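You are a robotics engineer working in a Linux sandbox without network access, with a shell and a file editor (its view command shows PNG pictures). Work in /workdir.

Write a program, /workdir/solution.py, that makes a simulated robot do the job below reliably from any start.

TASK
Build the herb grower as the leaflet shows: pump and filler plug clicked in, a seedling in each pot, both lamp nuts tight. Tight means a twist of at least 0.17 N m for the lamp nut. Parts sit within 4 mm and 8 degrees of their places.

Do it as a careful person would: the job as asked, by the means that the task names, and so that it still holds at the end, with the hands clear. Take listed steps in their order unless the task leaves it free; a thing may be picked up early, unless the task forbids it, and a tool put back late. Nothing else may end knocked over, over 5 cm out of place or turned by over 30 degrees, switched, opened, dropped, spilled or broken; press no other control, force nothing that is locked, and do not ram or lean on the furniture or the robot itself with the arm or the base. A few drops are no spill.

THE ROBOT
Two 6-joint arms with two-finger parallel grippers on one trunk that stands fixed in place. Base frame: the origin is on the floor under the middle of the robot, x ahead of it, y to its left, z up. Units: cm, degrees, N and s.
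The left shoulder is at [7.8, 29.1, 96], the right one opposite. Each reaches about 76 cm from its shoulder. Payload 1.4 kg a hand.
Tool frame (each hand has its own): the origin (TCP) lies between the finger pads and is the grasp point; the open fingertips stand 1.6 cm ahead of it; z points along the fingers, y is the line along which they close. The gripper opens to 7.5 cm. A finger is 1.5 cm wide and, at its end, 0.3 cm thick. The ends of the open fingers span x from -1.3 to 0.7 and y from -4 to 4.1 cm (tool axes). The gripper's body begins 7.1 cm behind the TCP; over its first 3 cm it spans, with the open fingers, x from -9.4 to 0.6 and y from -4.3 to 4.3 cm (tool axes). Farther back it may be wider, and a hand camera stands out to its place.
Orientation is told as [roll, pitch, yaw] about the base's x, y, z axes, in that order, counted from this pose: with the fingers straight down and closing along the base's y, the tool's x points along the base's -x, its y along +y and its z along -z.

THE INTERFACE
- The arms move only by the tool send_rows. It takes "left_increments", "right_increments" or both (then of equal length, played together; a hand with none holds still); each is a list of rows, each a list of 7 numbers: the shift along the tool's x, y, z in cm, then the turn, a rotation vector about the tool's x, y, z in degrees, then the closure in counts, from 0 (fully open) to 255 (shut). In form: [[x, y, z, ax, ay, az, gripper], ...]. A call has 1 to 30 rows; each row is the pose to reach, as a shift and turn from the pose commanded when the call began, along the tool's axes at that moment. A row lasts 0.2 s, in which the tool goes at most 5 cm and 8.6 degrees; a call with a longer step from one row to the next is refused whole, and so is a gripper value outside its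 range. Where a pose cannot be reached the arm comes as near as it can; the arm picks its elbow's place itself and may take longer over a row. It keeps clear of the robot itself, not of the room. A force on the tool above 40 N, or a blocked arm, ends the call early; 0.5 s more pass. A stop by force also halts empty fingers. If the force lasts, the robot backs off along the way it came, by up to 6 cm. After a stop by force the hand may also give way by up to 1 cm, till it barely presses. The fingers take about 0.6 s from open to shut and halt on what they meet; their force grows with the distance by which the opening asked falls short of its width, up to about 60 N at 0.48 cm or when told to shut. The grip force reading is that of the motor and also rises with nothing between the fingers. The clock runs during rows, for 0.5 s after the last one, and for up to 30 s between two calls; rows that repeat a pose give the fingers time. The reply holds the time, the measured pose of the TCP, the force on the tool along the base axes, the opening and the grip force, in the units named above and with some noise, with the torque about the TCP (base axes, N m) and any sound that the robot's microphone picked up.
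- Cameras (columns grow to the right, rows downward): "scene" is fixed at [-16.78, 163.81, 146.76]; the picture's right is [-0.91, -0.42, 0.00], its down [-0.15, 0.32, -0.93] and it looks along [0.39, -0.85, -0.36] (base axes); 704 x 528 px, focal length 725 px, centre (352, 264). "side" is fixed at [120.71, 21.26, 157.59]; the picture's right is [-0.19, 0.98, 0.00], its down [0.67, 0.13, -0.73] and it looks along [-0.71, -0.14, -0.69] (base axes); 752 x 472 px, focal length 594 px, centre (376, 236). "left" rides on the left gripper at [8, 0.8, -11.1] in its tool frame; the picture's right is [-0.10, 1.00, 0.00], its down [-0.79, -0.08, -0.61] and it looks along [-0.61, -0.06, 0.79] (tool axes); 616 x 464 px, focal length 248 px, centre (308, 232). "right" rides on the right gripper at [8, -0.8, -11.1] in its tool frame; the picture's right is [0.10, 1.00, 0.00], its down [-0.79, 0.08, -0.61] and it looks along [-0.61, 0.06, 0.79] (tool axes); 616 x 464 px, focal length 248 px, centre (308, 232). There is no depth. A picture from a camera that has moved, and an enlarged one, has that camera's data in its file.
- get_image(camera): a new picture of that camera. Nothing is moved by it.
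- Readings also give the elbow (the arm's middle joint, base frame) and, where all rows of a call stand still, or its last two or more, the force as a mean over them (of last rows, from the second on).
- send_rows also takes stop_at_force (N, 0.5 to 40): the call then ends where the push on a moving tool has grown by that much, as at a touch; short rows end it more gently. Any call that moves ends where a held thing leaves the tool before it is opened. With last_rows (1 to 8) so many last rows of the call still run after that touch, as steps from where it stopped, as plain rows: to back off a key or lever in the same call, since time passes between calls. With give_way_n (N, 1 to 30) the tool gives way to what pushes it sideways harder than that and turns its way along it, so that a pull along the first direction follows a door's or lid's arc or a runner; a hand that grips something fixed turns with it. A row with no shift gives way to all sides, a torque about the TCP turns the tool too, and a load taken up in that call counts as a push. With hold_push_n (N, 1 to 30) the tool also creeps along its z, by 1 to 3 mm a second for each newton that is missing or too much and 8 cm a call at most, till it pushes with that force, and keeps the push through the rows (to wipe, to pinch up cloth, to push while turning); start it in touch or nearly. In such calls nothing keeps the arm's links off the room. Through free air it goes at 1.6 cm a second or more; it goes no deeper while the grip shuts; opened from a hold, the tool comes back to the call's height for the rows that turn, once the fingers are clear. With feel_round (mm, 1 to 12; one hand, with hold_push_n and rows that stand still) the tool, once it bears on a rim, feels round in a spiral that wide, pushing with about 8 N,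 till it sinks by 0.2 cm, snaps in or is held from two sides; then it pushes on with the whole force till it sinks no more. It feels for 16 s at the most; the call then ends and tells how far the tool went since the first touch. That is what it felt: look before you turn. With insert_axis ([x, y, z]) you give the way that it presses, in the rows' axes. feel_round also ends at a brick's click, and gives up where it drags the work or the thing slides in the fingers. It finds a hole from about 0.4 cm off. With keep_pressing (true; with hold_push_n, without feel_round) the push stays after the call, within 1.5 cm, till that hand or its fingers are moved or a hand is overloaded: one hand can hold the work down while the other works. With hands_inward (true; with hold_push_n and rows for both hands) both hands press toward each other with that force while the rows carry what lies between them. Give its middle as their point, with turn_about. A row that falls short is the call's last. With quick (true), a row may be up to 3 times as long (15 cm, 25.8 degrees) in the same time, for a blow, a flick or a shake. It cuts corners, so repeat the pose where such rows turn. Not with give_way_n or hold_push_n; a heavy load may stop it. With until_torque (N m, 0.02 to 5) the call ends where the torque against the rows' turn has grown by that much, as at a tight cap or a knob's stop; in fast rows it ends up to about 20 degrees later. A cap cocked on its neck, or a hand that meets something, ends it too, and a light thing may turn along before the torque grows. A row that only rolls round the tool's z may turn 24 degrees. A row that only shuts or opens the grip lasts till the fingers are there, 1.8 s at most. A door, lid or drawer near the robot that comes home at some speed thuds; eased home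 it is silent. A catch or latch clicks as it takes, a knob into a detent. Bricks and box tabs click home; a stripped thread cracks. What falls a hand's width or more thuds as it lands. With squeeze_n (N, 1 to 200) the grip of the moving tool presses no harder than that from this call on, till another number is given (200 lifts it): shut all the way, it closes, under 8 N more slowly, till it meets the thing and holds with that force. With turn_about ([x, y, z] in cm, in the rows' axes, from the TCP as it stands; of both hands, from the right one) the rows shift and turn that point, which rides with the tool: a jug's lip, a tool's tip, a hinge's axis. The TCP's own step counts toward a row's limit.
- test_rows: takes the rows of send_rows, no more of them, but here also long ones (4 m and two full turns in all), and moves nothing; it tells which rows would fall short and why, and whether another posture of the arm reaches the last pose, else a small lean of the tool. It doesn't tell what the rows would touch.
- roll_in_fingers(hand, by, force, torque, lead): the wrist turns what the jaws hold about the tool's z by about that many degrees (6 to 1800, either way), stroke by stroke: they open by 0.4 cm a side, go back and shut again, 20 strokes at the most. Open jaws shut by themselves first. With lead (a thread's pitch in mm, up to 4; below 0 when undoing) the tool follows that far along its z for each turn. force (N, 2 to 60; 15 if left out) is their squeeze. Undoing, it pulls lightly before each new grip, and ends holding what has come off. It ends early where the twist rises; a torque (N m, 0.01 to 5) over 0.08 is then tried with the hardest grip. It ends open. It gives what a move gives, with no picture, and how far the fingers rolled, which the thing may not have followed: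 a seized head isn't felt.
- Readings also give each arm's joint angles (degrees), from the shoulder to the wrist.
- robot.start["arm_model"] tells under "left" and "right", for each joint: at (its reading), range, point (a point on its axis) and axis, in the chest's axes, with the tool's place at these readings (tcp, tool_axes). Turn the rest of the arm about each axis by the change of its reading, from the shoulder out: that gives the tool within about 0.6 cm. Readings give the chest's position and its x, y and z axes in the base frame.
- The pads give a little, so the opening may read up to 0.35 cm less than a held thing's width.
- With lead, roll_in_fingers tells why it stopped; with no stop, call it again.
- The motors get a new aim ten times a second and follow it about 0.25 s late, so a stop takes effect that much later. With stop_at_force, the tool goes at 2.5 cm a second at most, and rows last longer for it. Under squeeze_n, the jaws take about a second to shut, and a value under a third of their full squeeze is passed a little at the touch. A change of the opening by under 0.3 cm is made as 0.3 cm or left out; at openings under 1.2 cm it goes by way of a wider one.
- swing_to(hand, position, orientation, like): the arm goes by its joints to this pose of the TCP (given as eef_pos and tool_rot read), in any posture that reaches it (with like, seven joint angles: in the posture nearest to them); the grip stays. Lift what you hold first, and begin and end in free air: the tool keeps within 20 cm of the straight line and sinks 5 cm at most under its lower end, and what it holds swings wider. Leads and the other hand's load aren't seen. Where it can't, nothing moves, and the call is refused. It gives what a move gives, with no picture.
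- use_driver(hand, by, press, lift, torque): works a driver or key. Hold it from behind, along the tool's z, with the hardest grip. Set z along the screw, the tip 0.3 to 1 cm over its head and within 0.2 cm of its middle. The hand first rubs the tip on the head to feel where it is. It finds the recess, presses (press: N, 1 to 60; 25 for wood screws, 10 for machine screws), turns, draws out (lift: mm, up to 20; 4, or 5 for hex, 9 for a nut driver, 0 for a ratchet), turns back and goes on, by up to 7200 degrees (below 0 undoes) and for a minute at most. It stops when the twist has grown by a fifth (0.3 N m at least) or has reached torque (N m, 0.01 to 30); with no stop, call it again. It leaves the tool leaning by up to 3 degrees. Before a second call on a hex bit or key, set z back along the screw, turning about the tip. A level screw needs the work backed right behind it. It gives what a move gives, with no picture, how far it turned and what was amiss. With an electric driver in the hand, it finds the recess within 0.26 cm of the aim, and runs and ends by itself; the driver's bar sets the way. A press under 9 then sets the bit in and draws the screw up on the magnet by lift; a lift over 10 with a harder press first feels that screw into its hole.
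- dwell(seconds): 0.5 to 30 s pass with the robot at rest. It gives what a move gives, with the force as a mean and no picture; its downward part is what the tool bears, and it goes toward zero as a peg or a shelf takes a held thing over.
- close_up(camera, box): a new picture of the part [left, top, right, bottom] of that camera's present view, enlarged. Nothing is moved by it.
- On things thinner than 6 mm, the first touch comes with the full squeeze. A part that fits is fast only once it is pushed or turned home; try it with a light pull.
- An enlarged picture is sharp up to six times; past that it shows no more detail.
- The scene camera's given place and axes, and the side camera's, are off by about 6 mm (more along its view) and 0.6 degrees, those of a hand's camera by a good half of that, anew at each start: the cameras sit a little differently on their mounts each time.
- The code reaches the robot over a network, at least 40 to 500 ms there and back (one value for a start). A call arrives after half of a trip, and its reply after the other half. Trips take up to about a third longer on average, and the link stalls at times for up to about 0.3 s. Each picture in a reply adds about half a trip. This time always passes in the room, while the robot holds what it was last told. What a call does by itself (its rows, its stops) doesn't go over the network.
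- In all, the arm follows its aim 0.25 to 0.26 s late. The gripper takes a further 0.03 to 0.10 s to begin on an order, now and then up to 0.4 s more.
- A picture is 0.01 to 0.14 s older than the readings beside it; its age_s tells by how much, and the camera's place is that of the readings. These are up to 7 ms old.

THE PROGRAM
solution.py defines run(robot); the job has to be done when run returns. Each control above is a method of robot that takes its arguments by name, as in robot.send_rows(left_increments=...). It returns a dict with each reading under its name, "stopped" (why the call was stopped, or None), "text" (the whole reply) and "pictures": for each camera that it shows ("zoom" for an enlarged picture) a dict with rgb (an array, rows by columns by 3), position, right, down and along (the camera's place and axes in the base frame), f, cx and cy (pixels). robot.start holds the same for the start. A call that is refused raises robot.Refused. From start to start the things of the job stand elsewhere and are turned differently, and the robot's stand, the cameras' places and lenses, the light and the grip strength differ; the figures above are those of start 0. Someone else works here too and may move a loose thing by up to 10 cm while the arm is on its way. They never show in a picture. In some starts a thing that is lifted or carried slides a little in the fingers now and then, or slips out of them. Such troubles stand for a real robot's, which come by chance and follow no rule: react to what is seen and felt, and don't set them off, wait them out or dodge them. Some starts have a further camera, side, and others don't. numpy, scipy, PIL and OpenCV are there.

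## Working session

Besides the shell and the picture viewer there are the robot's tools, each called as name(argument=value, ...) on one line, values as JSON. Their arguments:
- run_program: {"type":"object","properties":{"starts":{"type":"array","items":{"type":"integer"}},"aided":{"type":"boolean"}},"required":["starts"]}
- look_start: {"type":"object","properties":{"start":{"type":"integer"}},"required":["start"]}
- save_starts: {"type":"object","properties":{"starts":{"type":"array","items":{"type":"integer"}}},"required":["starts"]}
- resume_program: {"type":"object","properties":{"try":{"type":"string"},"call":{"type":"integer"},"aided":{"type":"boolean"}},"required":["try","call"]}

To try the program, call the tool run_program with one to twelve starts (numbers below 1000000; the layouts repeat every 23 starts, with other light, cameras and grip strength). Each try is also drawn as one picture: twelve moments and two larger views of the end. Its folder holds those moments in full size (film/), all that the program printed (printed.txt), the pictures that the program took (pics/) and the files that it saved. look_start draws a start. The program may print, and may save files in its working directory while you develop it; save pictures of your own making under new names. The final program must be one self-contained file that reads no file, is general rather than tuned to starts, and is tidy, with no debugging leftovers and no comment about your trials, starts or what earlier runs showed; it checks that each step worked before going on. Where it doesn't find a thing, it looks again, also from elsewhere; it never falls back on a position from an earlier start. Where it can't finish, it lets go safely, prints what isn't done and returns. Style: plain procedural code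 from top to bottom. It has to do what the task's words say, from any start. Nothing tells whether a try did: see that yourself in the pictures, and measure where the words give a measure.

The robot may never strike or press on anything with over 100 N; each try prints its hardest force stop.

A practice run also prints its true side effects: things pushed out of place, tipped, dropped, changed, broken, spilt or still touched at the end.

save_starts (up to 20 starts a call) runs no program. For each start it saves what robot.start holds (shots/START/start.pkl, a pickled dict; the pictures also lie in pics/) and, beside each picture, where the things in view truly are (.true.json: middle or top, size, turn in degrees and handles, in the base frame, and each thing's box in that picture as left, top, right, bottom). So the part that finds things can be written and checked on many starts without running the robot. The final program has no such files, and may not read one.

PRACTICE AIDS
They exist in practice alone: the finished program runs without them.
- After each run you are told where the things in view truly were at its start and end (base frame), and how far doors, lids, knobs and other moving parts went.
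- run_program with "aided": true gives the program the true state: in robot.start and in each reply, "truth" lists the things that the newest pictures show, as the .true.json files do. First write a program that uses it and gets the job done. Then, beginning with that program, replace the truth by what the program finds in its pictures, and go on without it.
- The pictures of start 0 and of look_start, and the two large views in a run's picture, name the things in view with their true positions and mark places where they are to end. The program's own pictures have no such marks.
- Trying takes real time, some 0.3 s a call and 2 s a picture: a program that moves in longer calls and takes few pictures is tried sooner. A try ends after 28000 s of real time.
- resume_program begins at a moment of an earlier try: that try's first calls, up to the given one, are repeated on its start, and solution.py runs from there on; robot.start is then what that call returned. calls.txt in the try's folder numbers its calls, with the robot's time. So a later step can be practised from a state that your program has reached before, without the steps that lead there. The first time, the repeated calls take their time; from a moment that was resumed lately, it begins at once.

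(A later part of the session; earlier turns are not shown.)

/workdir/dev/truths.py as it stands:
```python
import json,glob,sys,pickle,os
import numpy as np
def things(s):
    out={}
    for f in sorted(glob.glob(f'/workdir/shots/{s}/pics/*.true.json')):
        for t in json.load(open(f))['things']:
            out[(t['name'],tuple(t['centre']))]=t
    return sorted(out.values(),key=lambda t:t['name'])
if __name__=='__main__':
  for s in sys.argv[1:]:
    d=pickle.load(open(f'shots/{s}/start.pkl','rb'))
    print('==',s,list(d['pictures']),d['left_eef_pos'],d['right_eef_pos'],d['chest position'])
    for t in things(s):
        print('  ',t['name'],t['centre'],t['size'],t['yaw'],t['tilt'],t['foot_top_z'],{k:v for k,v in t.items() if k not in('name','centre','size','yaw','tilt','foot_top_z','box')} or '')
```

View /workdir/runs/003_start1/pics/000_side.png

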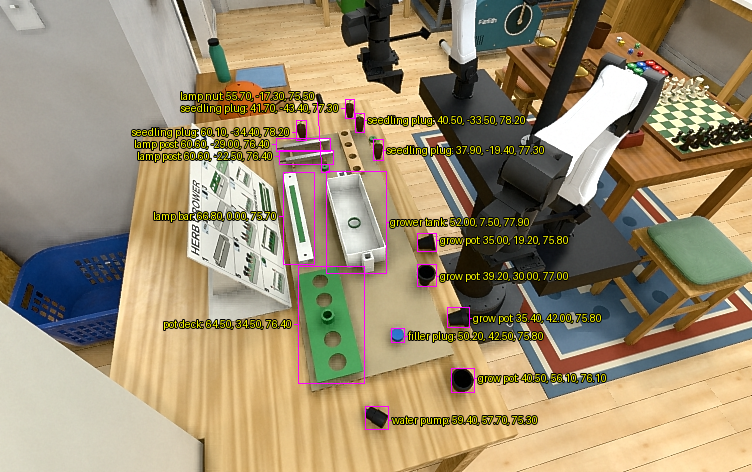

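```bash
cd /workdir && cat > dev/survey.py <<'E'
import sys; sys.path.insert(0,'dev')
from truths import *
for s in list(range(23))+[23,24,25,46,47]:
    d=pickle.load(open(f'shots/{s}/start.pkl','rb'))
    T=things(s)
    o=[]
    for t in T:
        n=t['name']
        if n in('lamp post','lamp bar','pot deck'): continue
        o.append(n.split()[-1][:3].replace('plu',n[:3])+'(%.0f,%.0f,%.1f'%tuple(t['centre'])+(' t%d y%d'%(t['tilt'],t['yaw']) if t['tilt'] or (n=='grower tank') else '')+')')
    print(s,' '.join(o) if s<23 else '')
    print('    ',{c:(np.round(p['position']).tolist(),p['f'],p['rgb'].shape[:2]) for c,p in d['pictures'].items() if c in('scene','side')}, d['pictures']['left']['f'],d['pictures']['left']['rgb'].shape[:2])
E
python3 dev/survey.py
cat > solution.py <<'E'
import numpy as np
def run(robot):
    r=robot.close_up(camera='scene',box=[160,165,310,325])
    r=robot.close_up(camera='scene',box=[165,170,280,256])
    r=robot.close_up(camera='scene',box=[190,235,305,321])
    print(r['text'])
    for b in ([300,240,430,340],[380,240,510,340],[455,300,660,440],[150,255,290,360],[195,190,325,280],[560,250,690,340],[225,320,345,400]):
        r=robot.close_up(camera='side',box=b)
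    print({k:v for k,v in r['pictures']['zoom'].items() if k!='rgb'}, r['pictures']['zoom']['rgb'].shape)
    r=robot.swing_to(hand='left',position=[58,18,105],orientation=[0,-50,0])
    print(r['text'])
    r=robot.get_image(camera='left')
    print(r['text'])
    r=robot.send_rows(left_increments=[[0,0,0,0,0,0,0]])
    print(r['text'], r.keys(), r['pictures'].keys())
    print(dir(robot))
E
```

```text
0 fil(37,45,74.9) pot(42,58,75.8 t75 y177) pot(54,43,77.0) pot(44,37,77.0) pot(42,14,77.0) tan(52,12,77.9 t0 y-90) nut(58,-10,75.5) see(41,-22,78.2) see(46,-15,78.2) see(38,-28,77.3) see(67,-31,77.3) pum(48,52,76.2 t92 y-147)
     {'scene': ([-17.0, 164.0, 147.0], 725.3, (528, 704)), 'side': ([121.0, 21.0, 158.0], 593.7, (472, 752))} 247.5 (464, 616)
1 fil(50,42,75.8) pot(40,56,76.1) pot(35,42,75.8 t75 y-111) pot(35,19,75.8 t75 y-141) pot(39,30,77.0) tan(52,8,77.9 t0 y-90) nut(56,-17,75.5) see(60,-34,78.2) see(42,-43,77.3) see(38,-19,77.3) see(40,-34,78.2) pum(59,58,75.3 t92 y11)
     {'scene': ([3.0, -83.0, 116.0], 725.3, (528, 704)), 'side': ([66.0, 79.0, 161.0], 406.2, (472, 752))} 247.5 (464, 616)
2 fil(44,40,75.8) pot(53,56,76.1) pot(53,36,77.0) pot(43,13,77.0) pot(40,30,77.0) tan(52,8,77.9 t0 y-90) nut(50,-29,75.5) see(36,-26,77.3) see(57,-44,77.3) see(41,-40,75.5 t80 y135) see(51,-45,77.3) pum(44,52,75.3 t92 y72)
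     {'scene': ([85.0, 90.0, 130.0], 582.9, (528, 704)), 'side': ([-50.0, 125.0, 186.0], 648.4, (472, 752))} 247.5 (464, 616)
3 fil(43,40,75.0 t9 y-6) pot(49,44,77.0) pot(54,34,77.0) pot(47,14,77.0) pot(48,-2,77.0) tan(57,2,77.9 t0 y-90) nut(43,-28,75.1 t31 y55) see(56,-41,77.3) see(42,-21,77.3) see(45,-37,78.2) see(53,-48,77.3) pum(52,50,75.3 t92 y-66)
     {'scene': ([17.0, -89.0, 117.0], 680.7, (528, 704)), 'side': ([28.0, 61.0, 170.0], 399.0, (472, 752))} 247.5 (464, 616)
4 fil(41,39,75.8) pot(45,46,77.0) pot(47,37,77.0) pot(34,16,75.8 t75 y-133) pot(41,29,77.0) tan(52,8,77.9 t0 y-90) nut(50,-34,75.5) see(61,-40,75.5 t80 y8) see(55,-42,77.3) see(54,-16,78.2) see(49,-40,77.3) pum(47,55,75.3 t92 y113)
     {'scene': ([1.0, -77.0, 119.0], 725.3, (528, 704)), 'side': ([127.0, 10.0, 154.0], 619.4, (472, 752))} 247.5 (464, 616)
5 fil(8,64,75.8) pot(-3,67,77.0) pot(18,67,77.0) pot(20,38,76.1) pot(12,53,77.0) tan(35,46,77.9 t0 y-45) nut(57,32,75.5) see(41,22,78.2) see(70,13,77.3) see(74,23,77.3) see(67,20,78.2) pum(-2,78,75.3 t92 y124)
     {'scene': ([-53.0, 86.0, 125.0], 603.9, (528, 704)), 'side': ([41.0, -25.0, 167.0], 648.4, (472, 752))} 247.5 (464, 616)
6 fil(44,36,75.8) pot(40,43,77.0) pot(52,36,77.0) pot(39,14,77.0) pot(37,22,76.1) tan(52,2,77.9 t0 y-89) nut(49,-43,74.6) see(37,-24,77.3) see(36,-18,77.3) see(41,-41,77.3) see(37,-36,77.3) pum(52,55,75.3 t92 y9)
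     {'scene': ([-12.0, -114.0, 120.0], 725.3, (528, 704)), 'side': ([91.0, -53.0, 156.0], 553.4, (472, 752))} 247.5 (464, 616)
7 fil(37,46,74.9) pot(46,66,76.1) pot(49,52,77.0) pot(52,44,77.0) pot(36,16,75.8 t75 y101) tan(52,18,77.9 t0 y-90) nut(56,-28,74.6) see(37,-26,77.3) see(63,-26,77.3) see(54,-5,78.2) see(50,-34,77.3) pum(42,57,76.2 t92 y-142)
     {'scene': ([12.0, -72.0, 125.0], 725.3, (528, 704)), 'side': ([67.0, 88.0, 157.0], 405.7, (472, 752))} 247.5 (464, 616)
8 fil(46,48,75.8) pot(40,65,76.1) pot(55,46,77.0) pot(41,32,77.0) pot(36,44,75.8 t75 y75) tan(52,18,77.9 t0 y-90) nut(40,-12,75.5) see(45,-32,77.3) see(64,-26,77.3) see(52,-6,78.2) see(38,-30,77.3) pum(52,63,75.3 t92 y84)
     {'scene': ([-6.0, -108.0, 114.0], 725.3, (528, 704)), 'side': ([114.0, -24.0, 150.0], 587.9, (472, 752))} 247.5 (464, 616)
9 fil(44,50,75.8) pot(39,63,76.1) pot(54,48,77.0) pot(40,16,77.0) pot(35,27,75.8 t75 y100) tan(52,18,77.9 t0 y-90) nut(62,-23,75.5) see(39,-20,78.2) see(55,-23,78.2) see(38,-30,77.3) see(52,-30,77.3) pum(34,52,75.3 t92 y-157)
     {'scene': ([76.0, 102.0, 126.0], 637.9, (528, 704)), 'side': ([-2.0, 104.0, 185.0], 587.3, (472, 752))} 247.5 (464, 616)
10 fil(42,46,75.8) pot(42,53,77.0) pot(51,44,77.0) pot(54,35,77.0) pot(36,35,76.1) tan(52,12,77.9 t0 y-90) nut(56,-38,74.6) see(34,-21,75.5 t80 y94) see(50,-9,78.2) see(56,-8,78.2) see(34,-26,75.5 t80 y-93) pum(54,58,75.3 t92 y-76)
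     {'scene': ([-2.0, 136.0, 113.0], 725.3, (528, 704)), 'side': ([10.0, 100.0, 189.0], 648.4, (472, 752))} 247.5 (464, 616)
11 fil(46,40,75.8) pot(55,48,77.0) pot(54,40,77.0) pot(39,25,77.0) pot(40,13,77.0) tan(52,8,77.9 t0 y-90) nut(54,-15,75.5) see(41,-29,78.2) see(40,-34,78.2) see(36,-18,77.3) see(39,-40,77.3) pum(43,46,76.2 t92 y143)
     {'scene': ([-2.0, -114.0, 134.0], 725.3, (528, 704)), 'side': ([133.0, 31.0, 189.0], 648.4, (472, 752))} 247.5 (464, 616)
12 fil(46,38,75.8) pot(54,49,77.0) pot(54,42,77.0) pot(42,19,77.0) pot(56,32,77.0) tan(52,8,77.9 t0 y-90) nut(49,-41,74.6) see(56,-34,78.2) see(36,-23,77.3) see(65,-43,75.5 t80 y43) see(57,-38,75.5 t80 y153) pum(49,56,75.3 t92 y61)
     {'scene': ([-33.0, -153.0, 125.0], 725.3, (528, 704)), 'side': ([17.0, -49.0, 178.0], 623.4, (472, 752))} 247.5 (464, 616)
13 fil(38,47,75.3 t49 y-59) pot(52,54,77.0) pot(54,40,77.0) pot(37,23,76.1) pot(37,35,76.1) tan(52,12,77.9 t0 y-90) nut(40,-11,75.5) see(39,-19,78.2) see(53,-37,77.3) see(66,-31,77.3) see(39,-26,78.2) pum(41,57,75.6 t107 y112)
     {'scene': ([81.0, 91.0, 132.0], 594.2, (528, 704)), 'side': ([16.0, -45.0, 175.0], 615.6, (472, 752))} 247.5 (464, 616)
14 fil(47,39,75.8) pot(46,54,76.1) pot(54,38,77.0) pot(36,24,76.1) pot(37,33,76.1) tan(52,8,77.9 t0 y-90) nut(41,-18,75.5) see(56,-41,77.3) see(64,-33,78.2) see(55,-33,78.2) see(38,-36,77.3) pum(42,46,76.2 t92 y148)
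     {'scene': ([54.0, -87.0, 134.0], 616.5, (528, 704)), 'side': ([-2.0, 78.0, 198.0], 575.5, (472, 752))} 247.5 (464, 616)
15 fil(40,35,75.8) pot(40,43,77.0) pot(52,36,77.0) pot(36,23,76.1) pot(55,28,77.0) tan(52,8,77.9 t0 y-90) nut(57,-38,74.6) see(50,-19,78.2) see(64,-38,77.3) see(41,-27,78.2) see(50,-42,77.3) pum(46,52,75.3 t92 y69)
     {'scene': ([5.0, -90.0, 111.0], 725.3, (528, 704)), 'side': ([16.0, -56.0, 172.0], 609.3, (472, 752))} 247.5 (464, 616)
16 fil(49,48,75.8) pot(44,64,75.8 t75 y-33) pot(34,48,75.8 t75 y-99) pot(43,34,77.0) pot(35,26,75.8 t75 y-54) tan(52,18,77.9 t0 y-90) nut(42,-16,75.5) see(55,-34,77.3) see(37,-21,77.3) see(60,-3,78.2) see(45,-30,77.3) pum(51,59,76.2 t92 y28)
     {'scene': ([7.0, -70.0, 125.0], 725.3, (528, 704)), 'side': ([110.0, -20.0, 160.0], 594.4, (472, 752))} 247.5 (464, 616)
17 fil(38,42,75.3 t46 y100) pot(48,56,76.1) pot(52,41,77.0) pot(42,22,77.0) pot(54,30,77.0) tan(52,8,77.9 t0 y-90) nut(52,-35,75.2 t32 y-116) see(64,-34,78.2) see(40,-25,78.2) see(57,-13,78.2) see(43,-43,77.3) pum(44,44,76.2 t92 y-107)
     {'scene': ([-6.0, -77.0, 121.0], 725.3, (528, 704)), 'side': ([54.0, -71.0, 158.0], 534.5, (472, 752))} 247.5 (464, 616)
18 fil(38,44,75.0 t9 y53) pot(44,61,76.1) pot(54,43,77.0) pot(54,35,77.0) pot(41,24,77.0) tan(52,12,77.9 t0 y-90) nut(37,-20,74.6) see(50,-29,78.2) see(43,-21,78.2) see(54,-39,77.3) see(66,-31,77.3) pum(52,60,75.3 t92 y161)
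     {'scene': ([10.0, 139.0, 115.0], 725.3, (528, 704)), 'side': ([3.0, -69.0, 191.0], 648.4, (472, 752))} 247.5 (464, 616)
19 fil(38,35,75.0 t9 y79) pot(43,55,76.1) pot(55,36,77.0) pot(42,12,77.0) pot(35,27,75.8 t75 y-77) tan(52,8,77.9 t0 y-90) nut(39,-34,75.5) see(42,-43,77.3) see(37,-24,77.3) see(62,-40,75.5 t80 y-171) see(51,-13,78.2) pum(54,55,75.3 t92 y-16)
     {'scene': ([14.0, -86.0, 122.0], 725.3, (528, 704)), 'side': ([125.0, -9.0, 152.0], 607.2, (472, 752))} 247.5 (464, 616)
20 fil(38,32,75.2 t34 y101) pot(47,51,76.1) pot(51,37,77.0) pot(48,24,77.0) pot(35,13,75.8 t75 y-91) tan(52,2,77.9 t0 y-90) nut(41,-27,75.5) see(37,-36,77.3) see(52,-42,77.3) see(54,-20,78.2) see(59,-45,77.3) pum(51,43,76.2 t92 y17)
     {'scene': ([57.0, 95.0, 129.0], 563.2, (528, 704)), 'side': ([11.0, 93.0, 189.0], 567.3, (472, 752))} 247.5 (464, 616)
21 fil(33,72,75.0 t9 y128) pot(42,84,77.0) pot(44,75,77.0) pot(36,47,77.0) pot(35,55,77.0) tan(47,42,77.9 t0 y-90) nut(38,-6,74.6) see(35,17,78.2) see(57,22,78.2) see(52,-4,75.5 t80 y173) see(59,2,78.2) pum(35,81,76.2 t92 y73)
     {'scene': ([6.0, 126.0, 109.0], 700.0, (528, 704)), 'side': ([5.0, -28.0, 175.0], 623.9, (472, 752))} 247.5 (464, 616)
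22 fil(43,36,75.8) pot(54,54,76.1) pot(54,38,77.0) pot(54,30,77.0) pot(42,29,77.0) tan(52,8,77.9 t0 y-90) nut(57,-18,75.5) see(42,-39,77.3) see(58,-33,78.2) see(62,-40,77.3) see(34,-30,75.5 t80 y92) pum(35,38,75.3 t92 y-100)
     {'scene': ([64.0, 95.0, 131.0], 550.2, (528, 704)), 'side': ([23.0, -1.0, 192.0], 575.0, (472, 752))} 247.5 (464, 616)
23 
     {'scene': ([-48.0, 152.0, 136.0], 725.3, (528, 704)), 'side': ([20.0, -56.0, 168.0], 466.0, (472, 752))} 247.5 (464, 616)
24 
     {'scene': ([6.0, -85.0, 112.0], 725.3, (528, 704)), 'side': ([108.0, -22.0, 166.0], 595.6, (472, 752))} 247.5 (464, 616)
25 
     {'scene': ([70.0, -124.0, 135.0], 725.3, (528, 704)), 'side': ([16.0, -50.0, 177.0], 575.6, (472, 752))} 247.5 (464, 616)
46 
     {'scene': ([86.0, -68.0, 130.0], 582.0, (528, 704)), 'side': ([12.0, -36.0, 173.0], 585.9, (472, 752))} 247.5 (464, 616)
47 
     {'scene': ([12.0, -122.0, 120.0], 725.3, (528, 704)), 'side': ([65.0, 78.0, 163.0], 402.8, (472, 752))} 247.5 (464, 616)
```

run_program(starts=[0])

```text
start 0: the program ran to its end; ended at 3 s after 13 calls; force stops 0; side effects: none; picture: runs/004_start0/film.png
truly, at the start (base frame, cm): grower tank middle [52.0, 12.5, 77.9], turned -90.0 degrees; pot deck middle [64.5, 39.5, 76.4], turned -90.0 degrees; grow pot middle [42.3, 58.2, 75.8], turned 177.0 degrees; seedling plug middle [41.0, -22.0, 78.2], turned -85.0 degrees; grow pot middle [54.0, 43.0, 77.0], turned -90.0 degrees; seedling plug middle [46.2, -14.8, 78.2], turned -53.0 degrees; grow pot middle [43.6, 36.9, 77.0], turned -158.0 degrees; seedling plug middle [37.6, -27.7, 77.3], turned -103.0 degrees; grow pot middle [42.2, 14.3, 77.0], turned -91.0 degrees; seedling plug middle [66.8, -31.1, 77.3], turned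 -44.0 degrees; lamp post middle [60.6, -17.5, 76.4], turned -90.0 degrees; lamp post middle [60.6, -24.0, 76.4], turned -90.0 degrees; lamp bar middle [66.8, 5.0, 75.7], turned -90.0 degrees; water pump middle [48.1, 51.5, 76.2], turned -147.0 degrees; filler plug middle [37.0, 44.8, 74.9], turned 141.0 degrees; lamp nut middle [57.6, -10.5, 75.5], turned -115.0 degrees
truly, at the end (base frame, cm): grower tank middle [52.0, 12.5, 77.9], turned -90.0 degrees; pot deck middle [64.5, 39.5, 76.4], turned -90.0 degrees; grow pot middle [42.3, 58.2, 75.8], turned 177.0 degrees; seedling plug middle [41.0, -22.0, 78.2], turned -85.0 degrees; grow pot middle [54.0, 43.0, 77.0], turned -90.0 degrees; seedling plug middle [46.2, -14.8, 78.2], turned -53.0 degrees; grow pot middle [43.6, 36.9, 77.0], turned -158.0 degrees; seedling plug middle [37.6, -27.7, 77.3], turned -103.0 degrees; grow pot middle [42.2, 14.3, 77.0], turned -91.0 degrees; seedling plug middle [66.8, -31.1, 77.3], turned -44.0 degrees; lamp post middle [60.6, -17.5, 76.4], turned -90.0 degrees; lamp post middle [60.6, -24.0, 76.4], turned -90.0 degrees; lamp bar middle [66.8, 5.0, 75.7], turned -90.0 degrees; water pump middle [48.1, 51.5, 76.2], turned -147.0 degrees; filler plug middle [37.0, 44.8, 74.9], turned 141.0 degrees; lamp nut middle [57.6, -10.5, 75.5], turned -115.0 degrees
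02.7, 'cx': 912.9, 'cy': -495.6, 'age_s': 0.091} (472, 752, 3)
time: 2.3
left_eef_pos: [57.95, 17.86, 105.09]
left_tool_rot: [-0.8, -50.5, 0.6]
left_ft_force: [0.0, -0.1, -1.2]
left_moment: [-0.04, -0.01, 0.03]
left_grip_width: 7.5
left_grip_force: 0.1
left_joint angles: [16.0, 24.8, 0.0, 70.0, 35.7, 102.0, 10.8]
left_elbow: [18.6, 26.4, 120.02]
right_eef_pos: [26.32, -46.07, 97.76]
right_tool_rot: [-0.4, 0.1, -0.1]
right_ft_force: [-0.5, 0.5, -0.3]
right_moment: [-0.01, -0.01, -0.02]
right_grip_width: 7.5
right_grip_force: 0.1
right_joint angles: [-32.8, 4.8, 0.0, 100.1, 74.9, 90.4, -32.7]
right_elbow: [9.5, -32.31, 122.31]
chest position: [-0.0, -0.0, 95.99]
chest axes: [[1.0, 0.0, 0.0], [0.0, 1.0, 0.0], [0.0, 0.0, 1.0]]
taken
time: 3.2
left_eef_pos: [57.97, 17.95, 105.11]
left_tool_rot: [-0.8, -50.4, 0.8]
left_ft_force: [-0.8, -0.1, -0.3]
left_mean force: [-1.11, 0.49, -1.1]
left_moment: [-0.02, -0.05, -0.05]
left_grip_width: 7.5
left_grip_force: 0.1
left_joint angles: [15.9, 24.8, 0.0, 69.9, 35.9, 102.0, 10.8]
left_elbow: [18.6, 26.4, 120.02]
right_eef_pos: [26.31, -46.08, 97.76]
right_tool_rot: [-0.4, 0.1, -0.1]
right_ft_force: [-0.2, 0.1, -0.5]
right_mean force: [0.09, 0.03, 0.14]
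right_moment: [0.01, 0.0, 0.02]
right_grip_width: 7.5
right_grip_force: 0.1
right_joint angles: [-32.8, 4.8, 0.0, 100.1, 74.9, 90.4, -32.7]
right_elbow: [9.5, -32.31, 122.31]
left joints allow a turn about the tool's z of: [130.0, -110.0]
chest position: [-0.0, -0.0, 95.99]
chest axes: [[1.0, 0.0, 0.0], [0.0, 1.0, 0.0], [0.0, 0.0, 1.0]] dict_keys(['stopped', 'text', 'time', 'left_eef_pos', 'left_tool_rot', 'left_ft_force', 'left_mean force', 'left_moment', 'left_grip_width', 'left_grip_force', 'left_joint angles', 'left_elbow', 'right_eef_pos', 'right_tool_rot', 'right_ft_force', 'right_mean force', 'right_moment', 'right_grip_width', 'right_grip_force', 'right_joint angles', 'right_elbow', "left joints allow a turn about the tool's z of", 'chest position', 'chest axes', 'pictures']) dict_keys([])
['Refused', '__class__', '__copy__', '__deepcopy__', '__delattr__', '__dict__', '__dir__', '__doc__', '__eq__', '__firstlineno__', '__format__', '__ge__', '__getattr__', '__getattribute__', '__getstate__', '__gt__', '__hash__', '__init__', '__init_subclass__', '__le__', '__lt__', '__module__', '__ne__', '__new__', '__reduce__', '__reduce_ex__', '__repr__', '__setattr__', '__sizeof__', '__static_attributes__', '__str__', '__subclasshook__', '__weakref__', '_answer', '_n', 'start']
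```

```bash
cd /workdir; ls -R runs/004_start0; cat runs/004_start0/calls.txt; head -c 1500 runs/004_start0/printed.txt
```

```text
runs/004_start0:
calls.txt
film
film.png
pics
printed.txt
solution.py

runs/004_start0/film:
00_0s.png
01_0s.png
02_0s.png
03_0s.png
04_0s.png
05_0s.png
06_3s.png
07_3s.png
08_3s.png
09_3s.png
10_3s.png
11_3s.png

runs/004_start0/pics:
000_left.json
000_left.png
000_right.json
000_right.png
000_scene.json
000_scene.png
000_side.json
000_side.png
001_zoom.json
001_zoom.png
002_zoom.json
002_zoom.png
003_zoom.json
003_zoom.png
004_zoom.json
004_zoom.png
005_zoom.json
005_zoom.png
006_zoom.json
006_zoom.png
007_zoom.json
007_zoom.png
008_zoom.json
008_zoom.png
009_zoom.json
009_zoom.png
010_zoom.json
010_zoom.png
012_left.json
012_left.png
1 0.1 s close_up
2 0.3 s close_up
3 0.4 s close_up
4 0.5 s close_up
5 0.6 s close_up
6 0.7 s close_up
7 0.8 s close_up
8 1.0 s close_up
9 1.1 s close_up
10 1.2 s close_up
11 2.3 s swing_to
12 2.4 s get_image
13 3.2 s send_rows
6.12 times; it has an f, cx and cy of its own
{'position': array([120.71,  21.26, 157.59]), 'right': array([-0.1868,  0.9824,  0.    ]), 'down': array([ 0.6737,  0.1281, -0.7278]), 'along': array([-0.715 , -0.1359, -0.6858]), 'f': 3502.7, 'cx': 912.9, 'cy': -495.6, 'age_s': 0.091} (472, 752, 3)
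time: 2.3
left_eef_pos: [57.95, 17.86, 105.09]
left_tool_rot: [-0.8, -50.5, 0.6]
left_ft_force: [0.0, -0.1, -1.2]
left_moment: [-0.04, -0.01, 0.03]
left_grip_width: 7.5
left_grip_force: 0.1
left_joint angles: [16.0, 24.8, 0.0, 70.0, 35.7, 102.0, 10.8]
left_elbow: [18.6, 26.4, 120.02]
right_eef_pos: [26.32, -46.07, 97.76]
right_tool_rot: [-0.4, 0.1, -0.1]
right_ft_force: [-0.5, 0.5, -0.3]
right_moment: [-0.01, -0.01, -0.02]
right_grip_width: 7.5
right_grip_force: 0.1
right_joint angles: [-32.8, 4.8, 0.0, 100.1, 74.9, 90.4, -32.7]
right_elbow: [9.5, -32.31, 122.31]
chest position: [-0.0, -0.0, 95.99]
chest axes: [[1.0, 0.0, 0.0], [0.0, 1.0, 0.0], [0.0, 0.0, 1.0]]
taken
time: 3.2
left_eef_pos: [57.97, 17.95, 105.11]
left_tool_rot: [-0.8, -50.4, 0.8]
left_ft_force: [-0.8, -0.1, -0.3]
left_mean force: [-1.11, 0.49, -1.1]
left_moment: [-0.02, -0.05, -0.05]
left_grip_width: 7.5
left_grip_force: 0.1
left_joint angles: [15.9, 24.8, 0.0, 69.9, 35.9, 102.0, 10.8]
left_elbow: [18.6, 26.4, 120.02]
right_eef_pos: [26.31, -46.08, 97.76]
right_tool_rot: [-0.4, 0.1, -0.1]
right_ft_force: [-0.2, 0.1, -0.5]
right_mean force: [0.09, 0.03, 0.14]
right_moment: [0.01, 0.0, 0.02]
right_grip_width: 7.5
right_g
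```

View /workdir/runs/004_start0/pics/012_left.png

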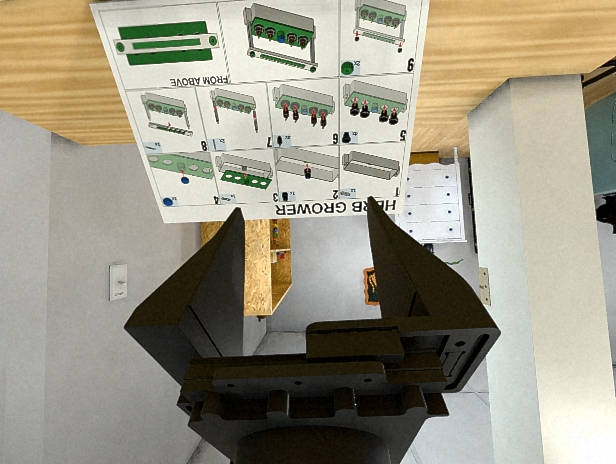

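View /workdir/runs/004_start0/pics/001_zoom.png

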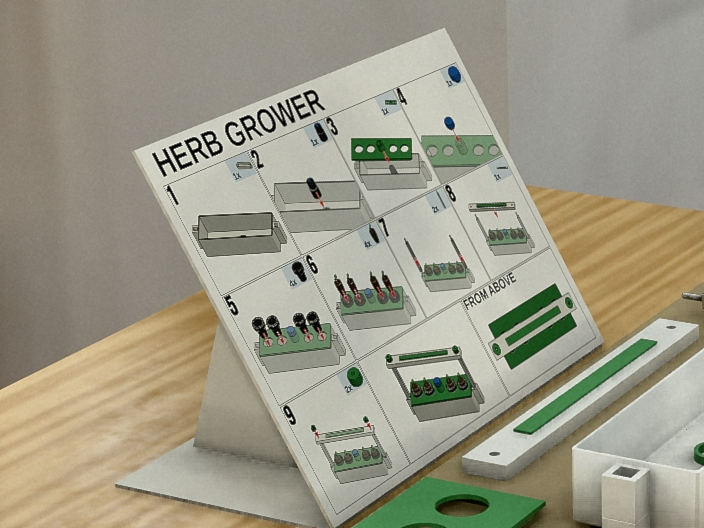

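```bash
cd /workdir && cat > dev/mont.py <<'E'
import sys,cv2,numpy as np
def mont(ims,cols,w=None,labels=None):
    if w is None: w=ims[0].shape[1]
    h=int(ims[0].shape[0]*w/ims[0].shape[1])
    ims=[cv2.resize(i,(w,h),interpolation=cv2.INTER_AREA if i.shape[1]>w else cv2.INTER_CUBIC) for i in ims]
    if labels:
        for i,l in zip(ims,labels):
            cv2.putText(i,str(l),(3,13),0,0.45,(0,0,0),3);cv2.putText(i,str(l),(3,13),0,0.45,(0,255,255),1)
    while len(ims)%cols: ims.append(ims[0]*0)
    return np.vstack([np.hstack(ims[i:i+cols]) for i in range(0,len(ims),cols)])
if __name__=='__main__':
    out,cols,w=sys.argv[1],int(sys.argv[2]),int(sys.argv[3])
    fs=sys.argv[4:]
    cv2.imwrite(out,mont([cv2.imread(f) for f in fs],cols,w,[f.replace('runs/','').replace('shots/','').replace('pics/','').replace('.png','') for f in fs]))
E
python3 dev/mont.py tmp/m.png 2 752 runs/004_start0/pics/00[4-9]_zoom.png
```

```text
(no output)
```

View /workdir/tmp/m.png

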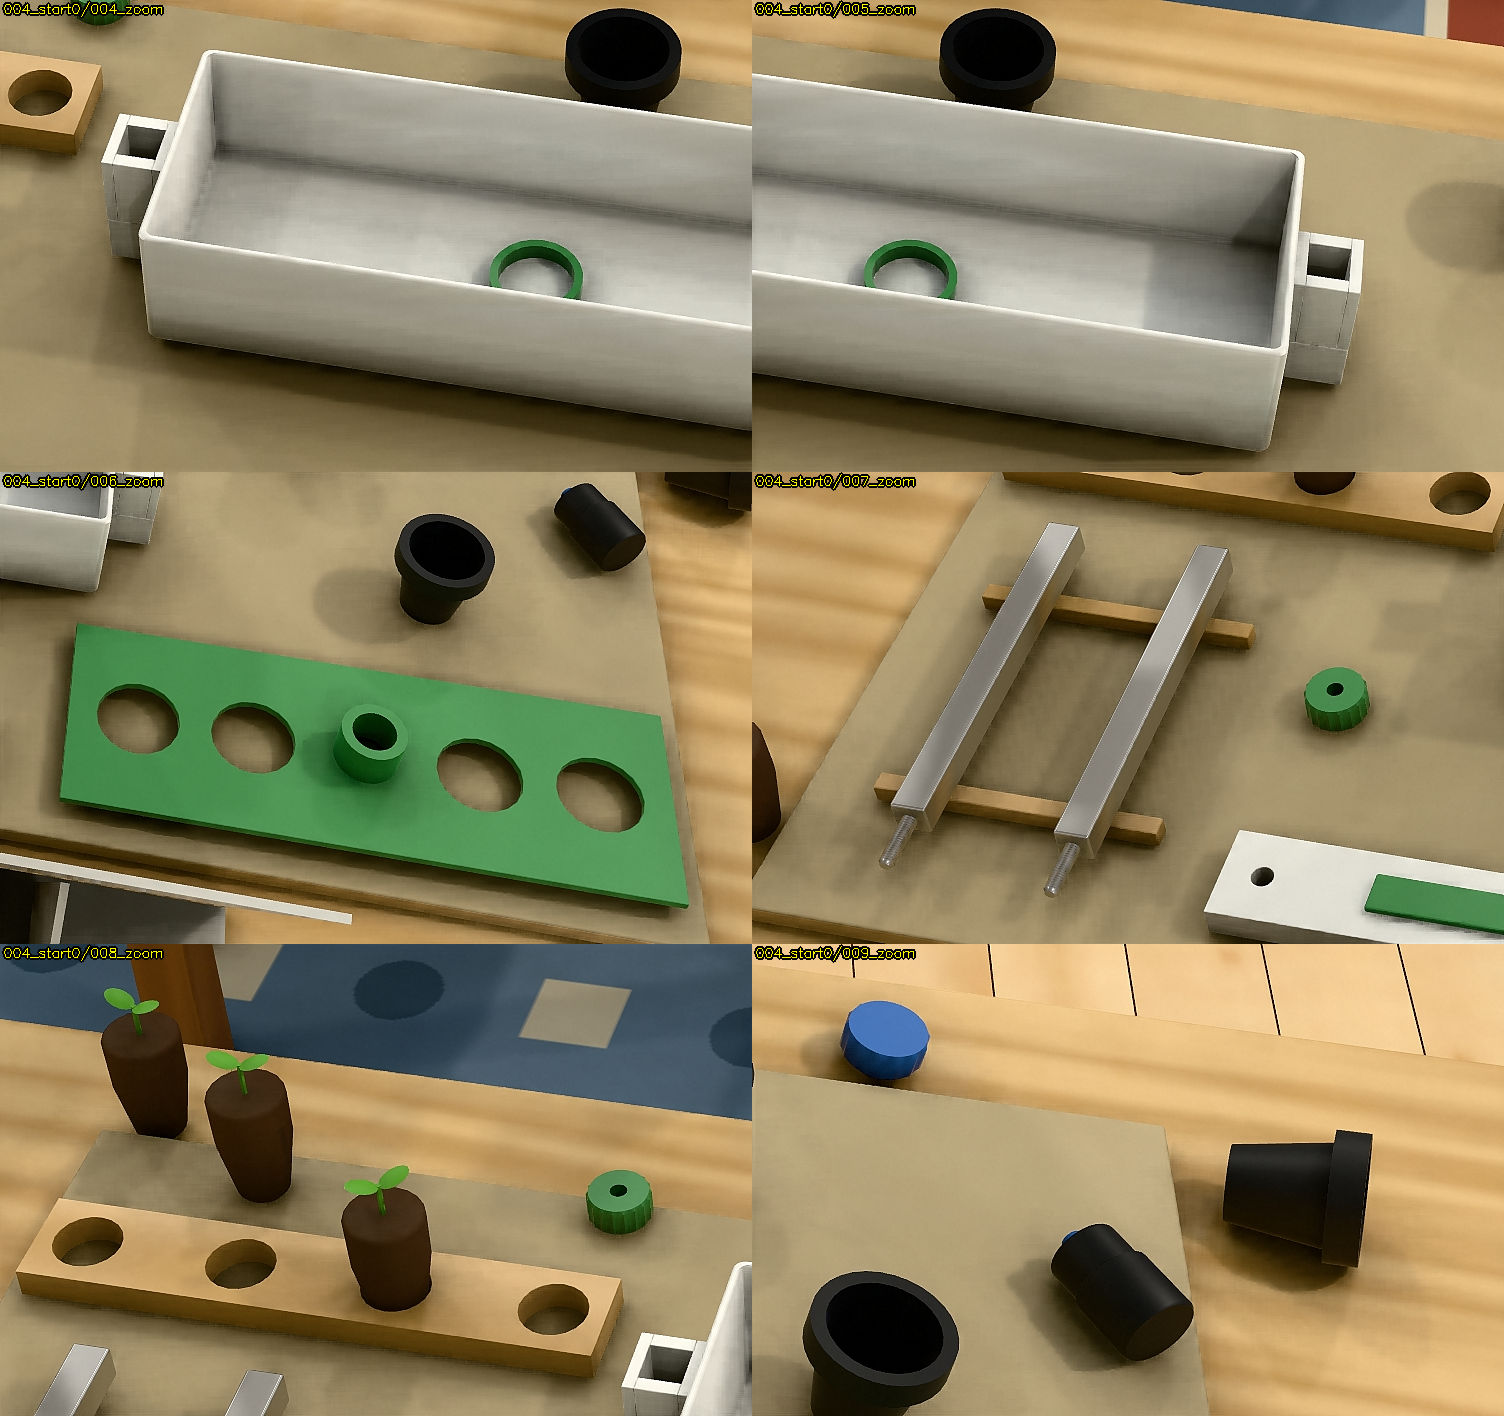

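```bash
cd /workdir && cat > solution.py <<'E'
import numpy as np, time
def run(robot):
    r=robot.swing_to(hand='left',position=[60,17,100],orientation=[0,-55,0])
    r=robot.get_image(camera='left')
    for b in ([60,0,260,150],[250,0,450,150],[60,110,260,260],[250,110,450,260]):
        r=robot.close_up(camera='left',box=b)
    r=robot.swing_to(hand='left',position=[55,12.5,92],orientation=[0,0,0])
    print(r['text'])
    r=robot.get_image(camera='left')
    r=robot.swing_to(hand='left',position=[52,12.5,98],orientation=[0,25,0])
    print(r['text'])
    r=robot.get_image(camera='left')
    r=robot.swing_to(hand='left',position=[50,48,88],orientation=[0,0,0])
    print(r['text'])
    r=robot.get_image(camera='left')
    r=robot.send_rows(left_increments=[[0,0,0,0,0,0,255]])
    print(r['text'])
    r=robot.get_image(camera='left')
    r=robot.close_up(camera='left',box=[250,160,353,238])
    r=robot.get_image(camera='scene')
    r=robot.close_up(camera='scene',box=[200,170,440,350])
    r=robot.get_image(camera='side')
    r=robot.send_rows(left_increments=[[0,0,0,0,0,0,128]])
    print(r['text'])
    r=robot.swing_to(hand='left',position=[50,48,88],orientation=[0,0,-65])
    r=robot.close_up(camera='scene',box=[200,170,440,350])
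    r=robot.swing_to(hand='left',position=[50,48,88],orientation=[0,0,28])
    r=robot.close_up(camera='scene',box=[200,170,440,350])
    print(r['text'])
E
```

```text
(no output)
```

run_program(starts=[0])

```text
start 0: the program crashed; ended at 2 s after 7 calls; force stops 0; side effects: none; picture: runs/005_start0/film.png
truly, at the start (base frame, cm): grower tank middle [52.0, 12.5, 77.9], turned -90.0 degrees; pot deck middle [64.5, 39.5, 76.4], turned -90.0 degrees; grow pot middle [42.3, 58.2, 75.8], turned 177.0 degrees; seedling plug middle [41.0, -22.0, 78.2], turned -85.0 degrees; grow pot middle [54.0, 43.0, 77.0], turned -90.0 degrees; seedling plug middle [46.2, -14.8, 78.2], turned -53.0 degrees; grow pot middle [43.6, 36.9, 77.0], turned -158.0 degrees; seedling plug middle [37.6, -27.7, 77.3], turned -103.0 degrees; grow pot middle [42.2, 14.3, 77.0], turned -91.0 degrees; seedling plug middle [66.8, -31.1, 77.3], turned -44.0 degrees; lamp post middle [60.6, -17.5, 76.4], turned -90.0 degrees; lamp post middle [60.6, -24.0, 76.4], turned -90.0 degrees; lamp bar middle [66.8, 5.0, 75.7], turned -90.0 degrees; water pump middle [48.1, 51.5, 76.2], turned -147.0 degrees; filler plug middle [37.0, 44.8, 74.9], turned 141.0 degrees; lamp nut middle [57.6, -10.5, 75.5], turned -115.0 degrees
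truly, at the end (base frame, cm): grower tank middle [52.0, 12.5, 77.9], turned -90.0 degrees; pot deck middle [64.5, 39.5, 76.4], turned -90.0 degrees; grow pot middle [42.3, 58.2, 75.8], turned 177.0 degrees; seedling plug middle [41.0, -22.0, 78.2], turned -85.0 degrees; grow pot middle [54.0, 43.0, 77.0], turned -90.0 degrees; seedling plug middle [46.2, -14.8, 78.2], turned -53.0 degrees; grow pot middle [43.6, 36.9, 77.0], turned -158.0 degrees; seedling plug middle [37.6, -27.7, 77.3], turned -103.0 degrees; grow pot middle [42.2, 14.3, 77.0], turned -91.0 degrees; seedling plug middle [66.8, -31.1, 77.3], turned -44.0 degrees; lamp post middle [60.6, -17.5, 76.4], turned -90.0 degrees; lamp post middle [60.6, -24.0, 76.4], turned -90.0 degrees; lamp bar middle [66.8, 5.0, 75.7], turned -90.0 degrees; water pump middle [48.1, 51.5, 76.2], turned -147.0 degrees; filler plug middle [37.0, 44.8, 74.9], turned 141.0 degrees; lamp nut middle [57.6, -10.5, 75.5], turned -115.0 degrees
Traceback (most recent call last):
  File "solution.py", line 7, in run
    r=robot.swing_to(hand='left',position=[55,12.5,92],orientation=[0,0,0])
Refused: it found no way there; nothing moved
```

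```bash
cd /workdir; ls runs/005*/pics/*.png; cat runs/005*/calls.txt; python3 - <<'E'
import cv2,numpy as np
im=[cv2.imread(f'runs/005_start0/pics/00{i}_zoom.png')[::-1,::-1] for i in (6,5,4,3)]
cv2.imwrite('tmp/m.png',np.vstack([np.hstack(im[:2]),np.hstack(im[2:])]))
E
```

```text
runs/005_start0/pics/000_left.png
runs/005_start0/pics/000_right.png
runs/005_start0/pics/000_scene.png
runs/005_start0/pics/000_side.png
runs/005_start0/pics/002_left.png
runs/005_start0/pics/003_zoom.png
runs/005_start0/pics/004_zoom.png
runs/005_start0/pics/005_zoom.png
runs/005_start0/pics/006_zoom.png
1 1.2 s swing_to
2 1.3 s get_image
3 1.4 s close_up
4 1.5 s close_up
5 1.6 s close_up
6 1.7 s close_up
```

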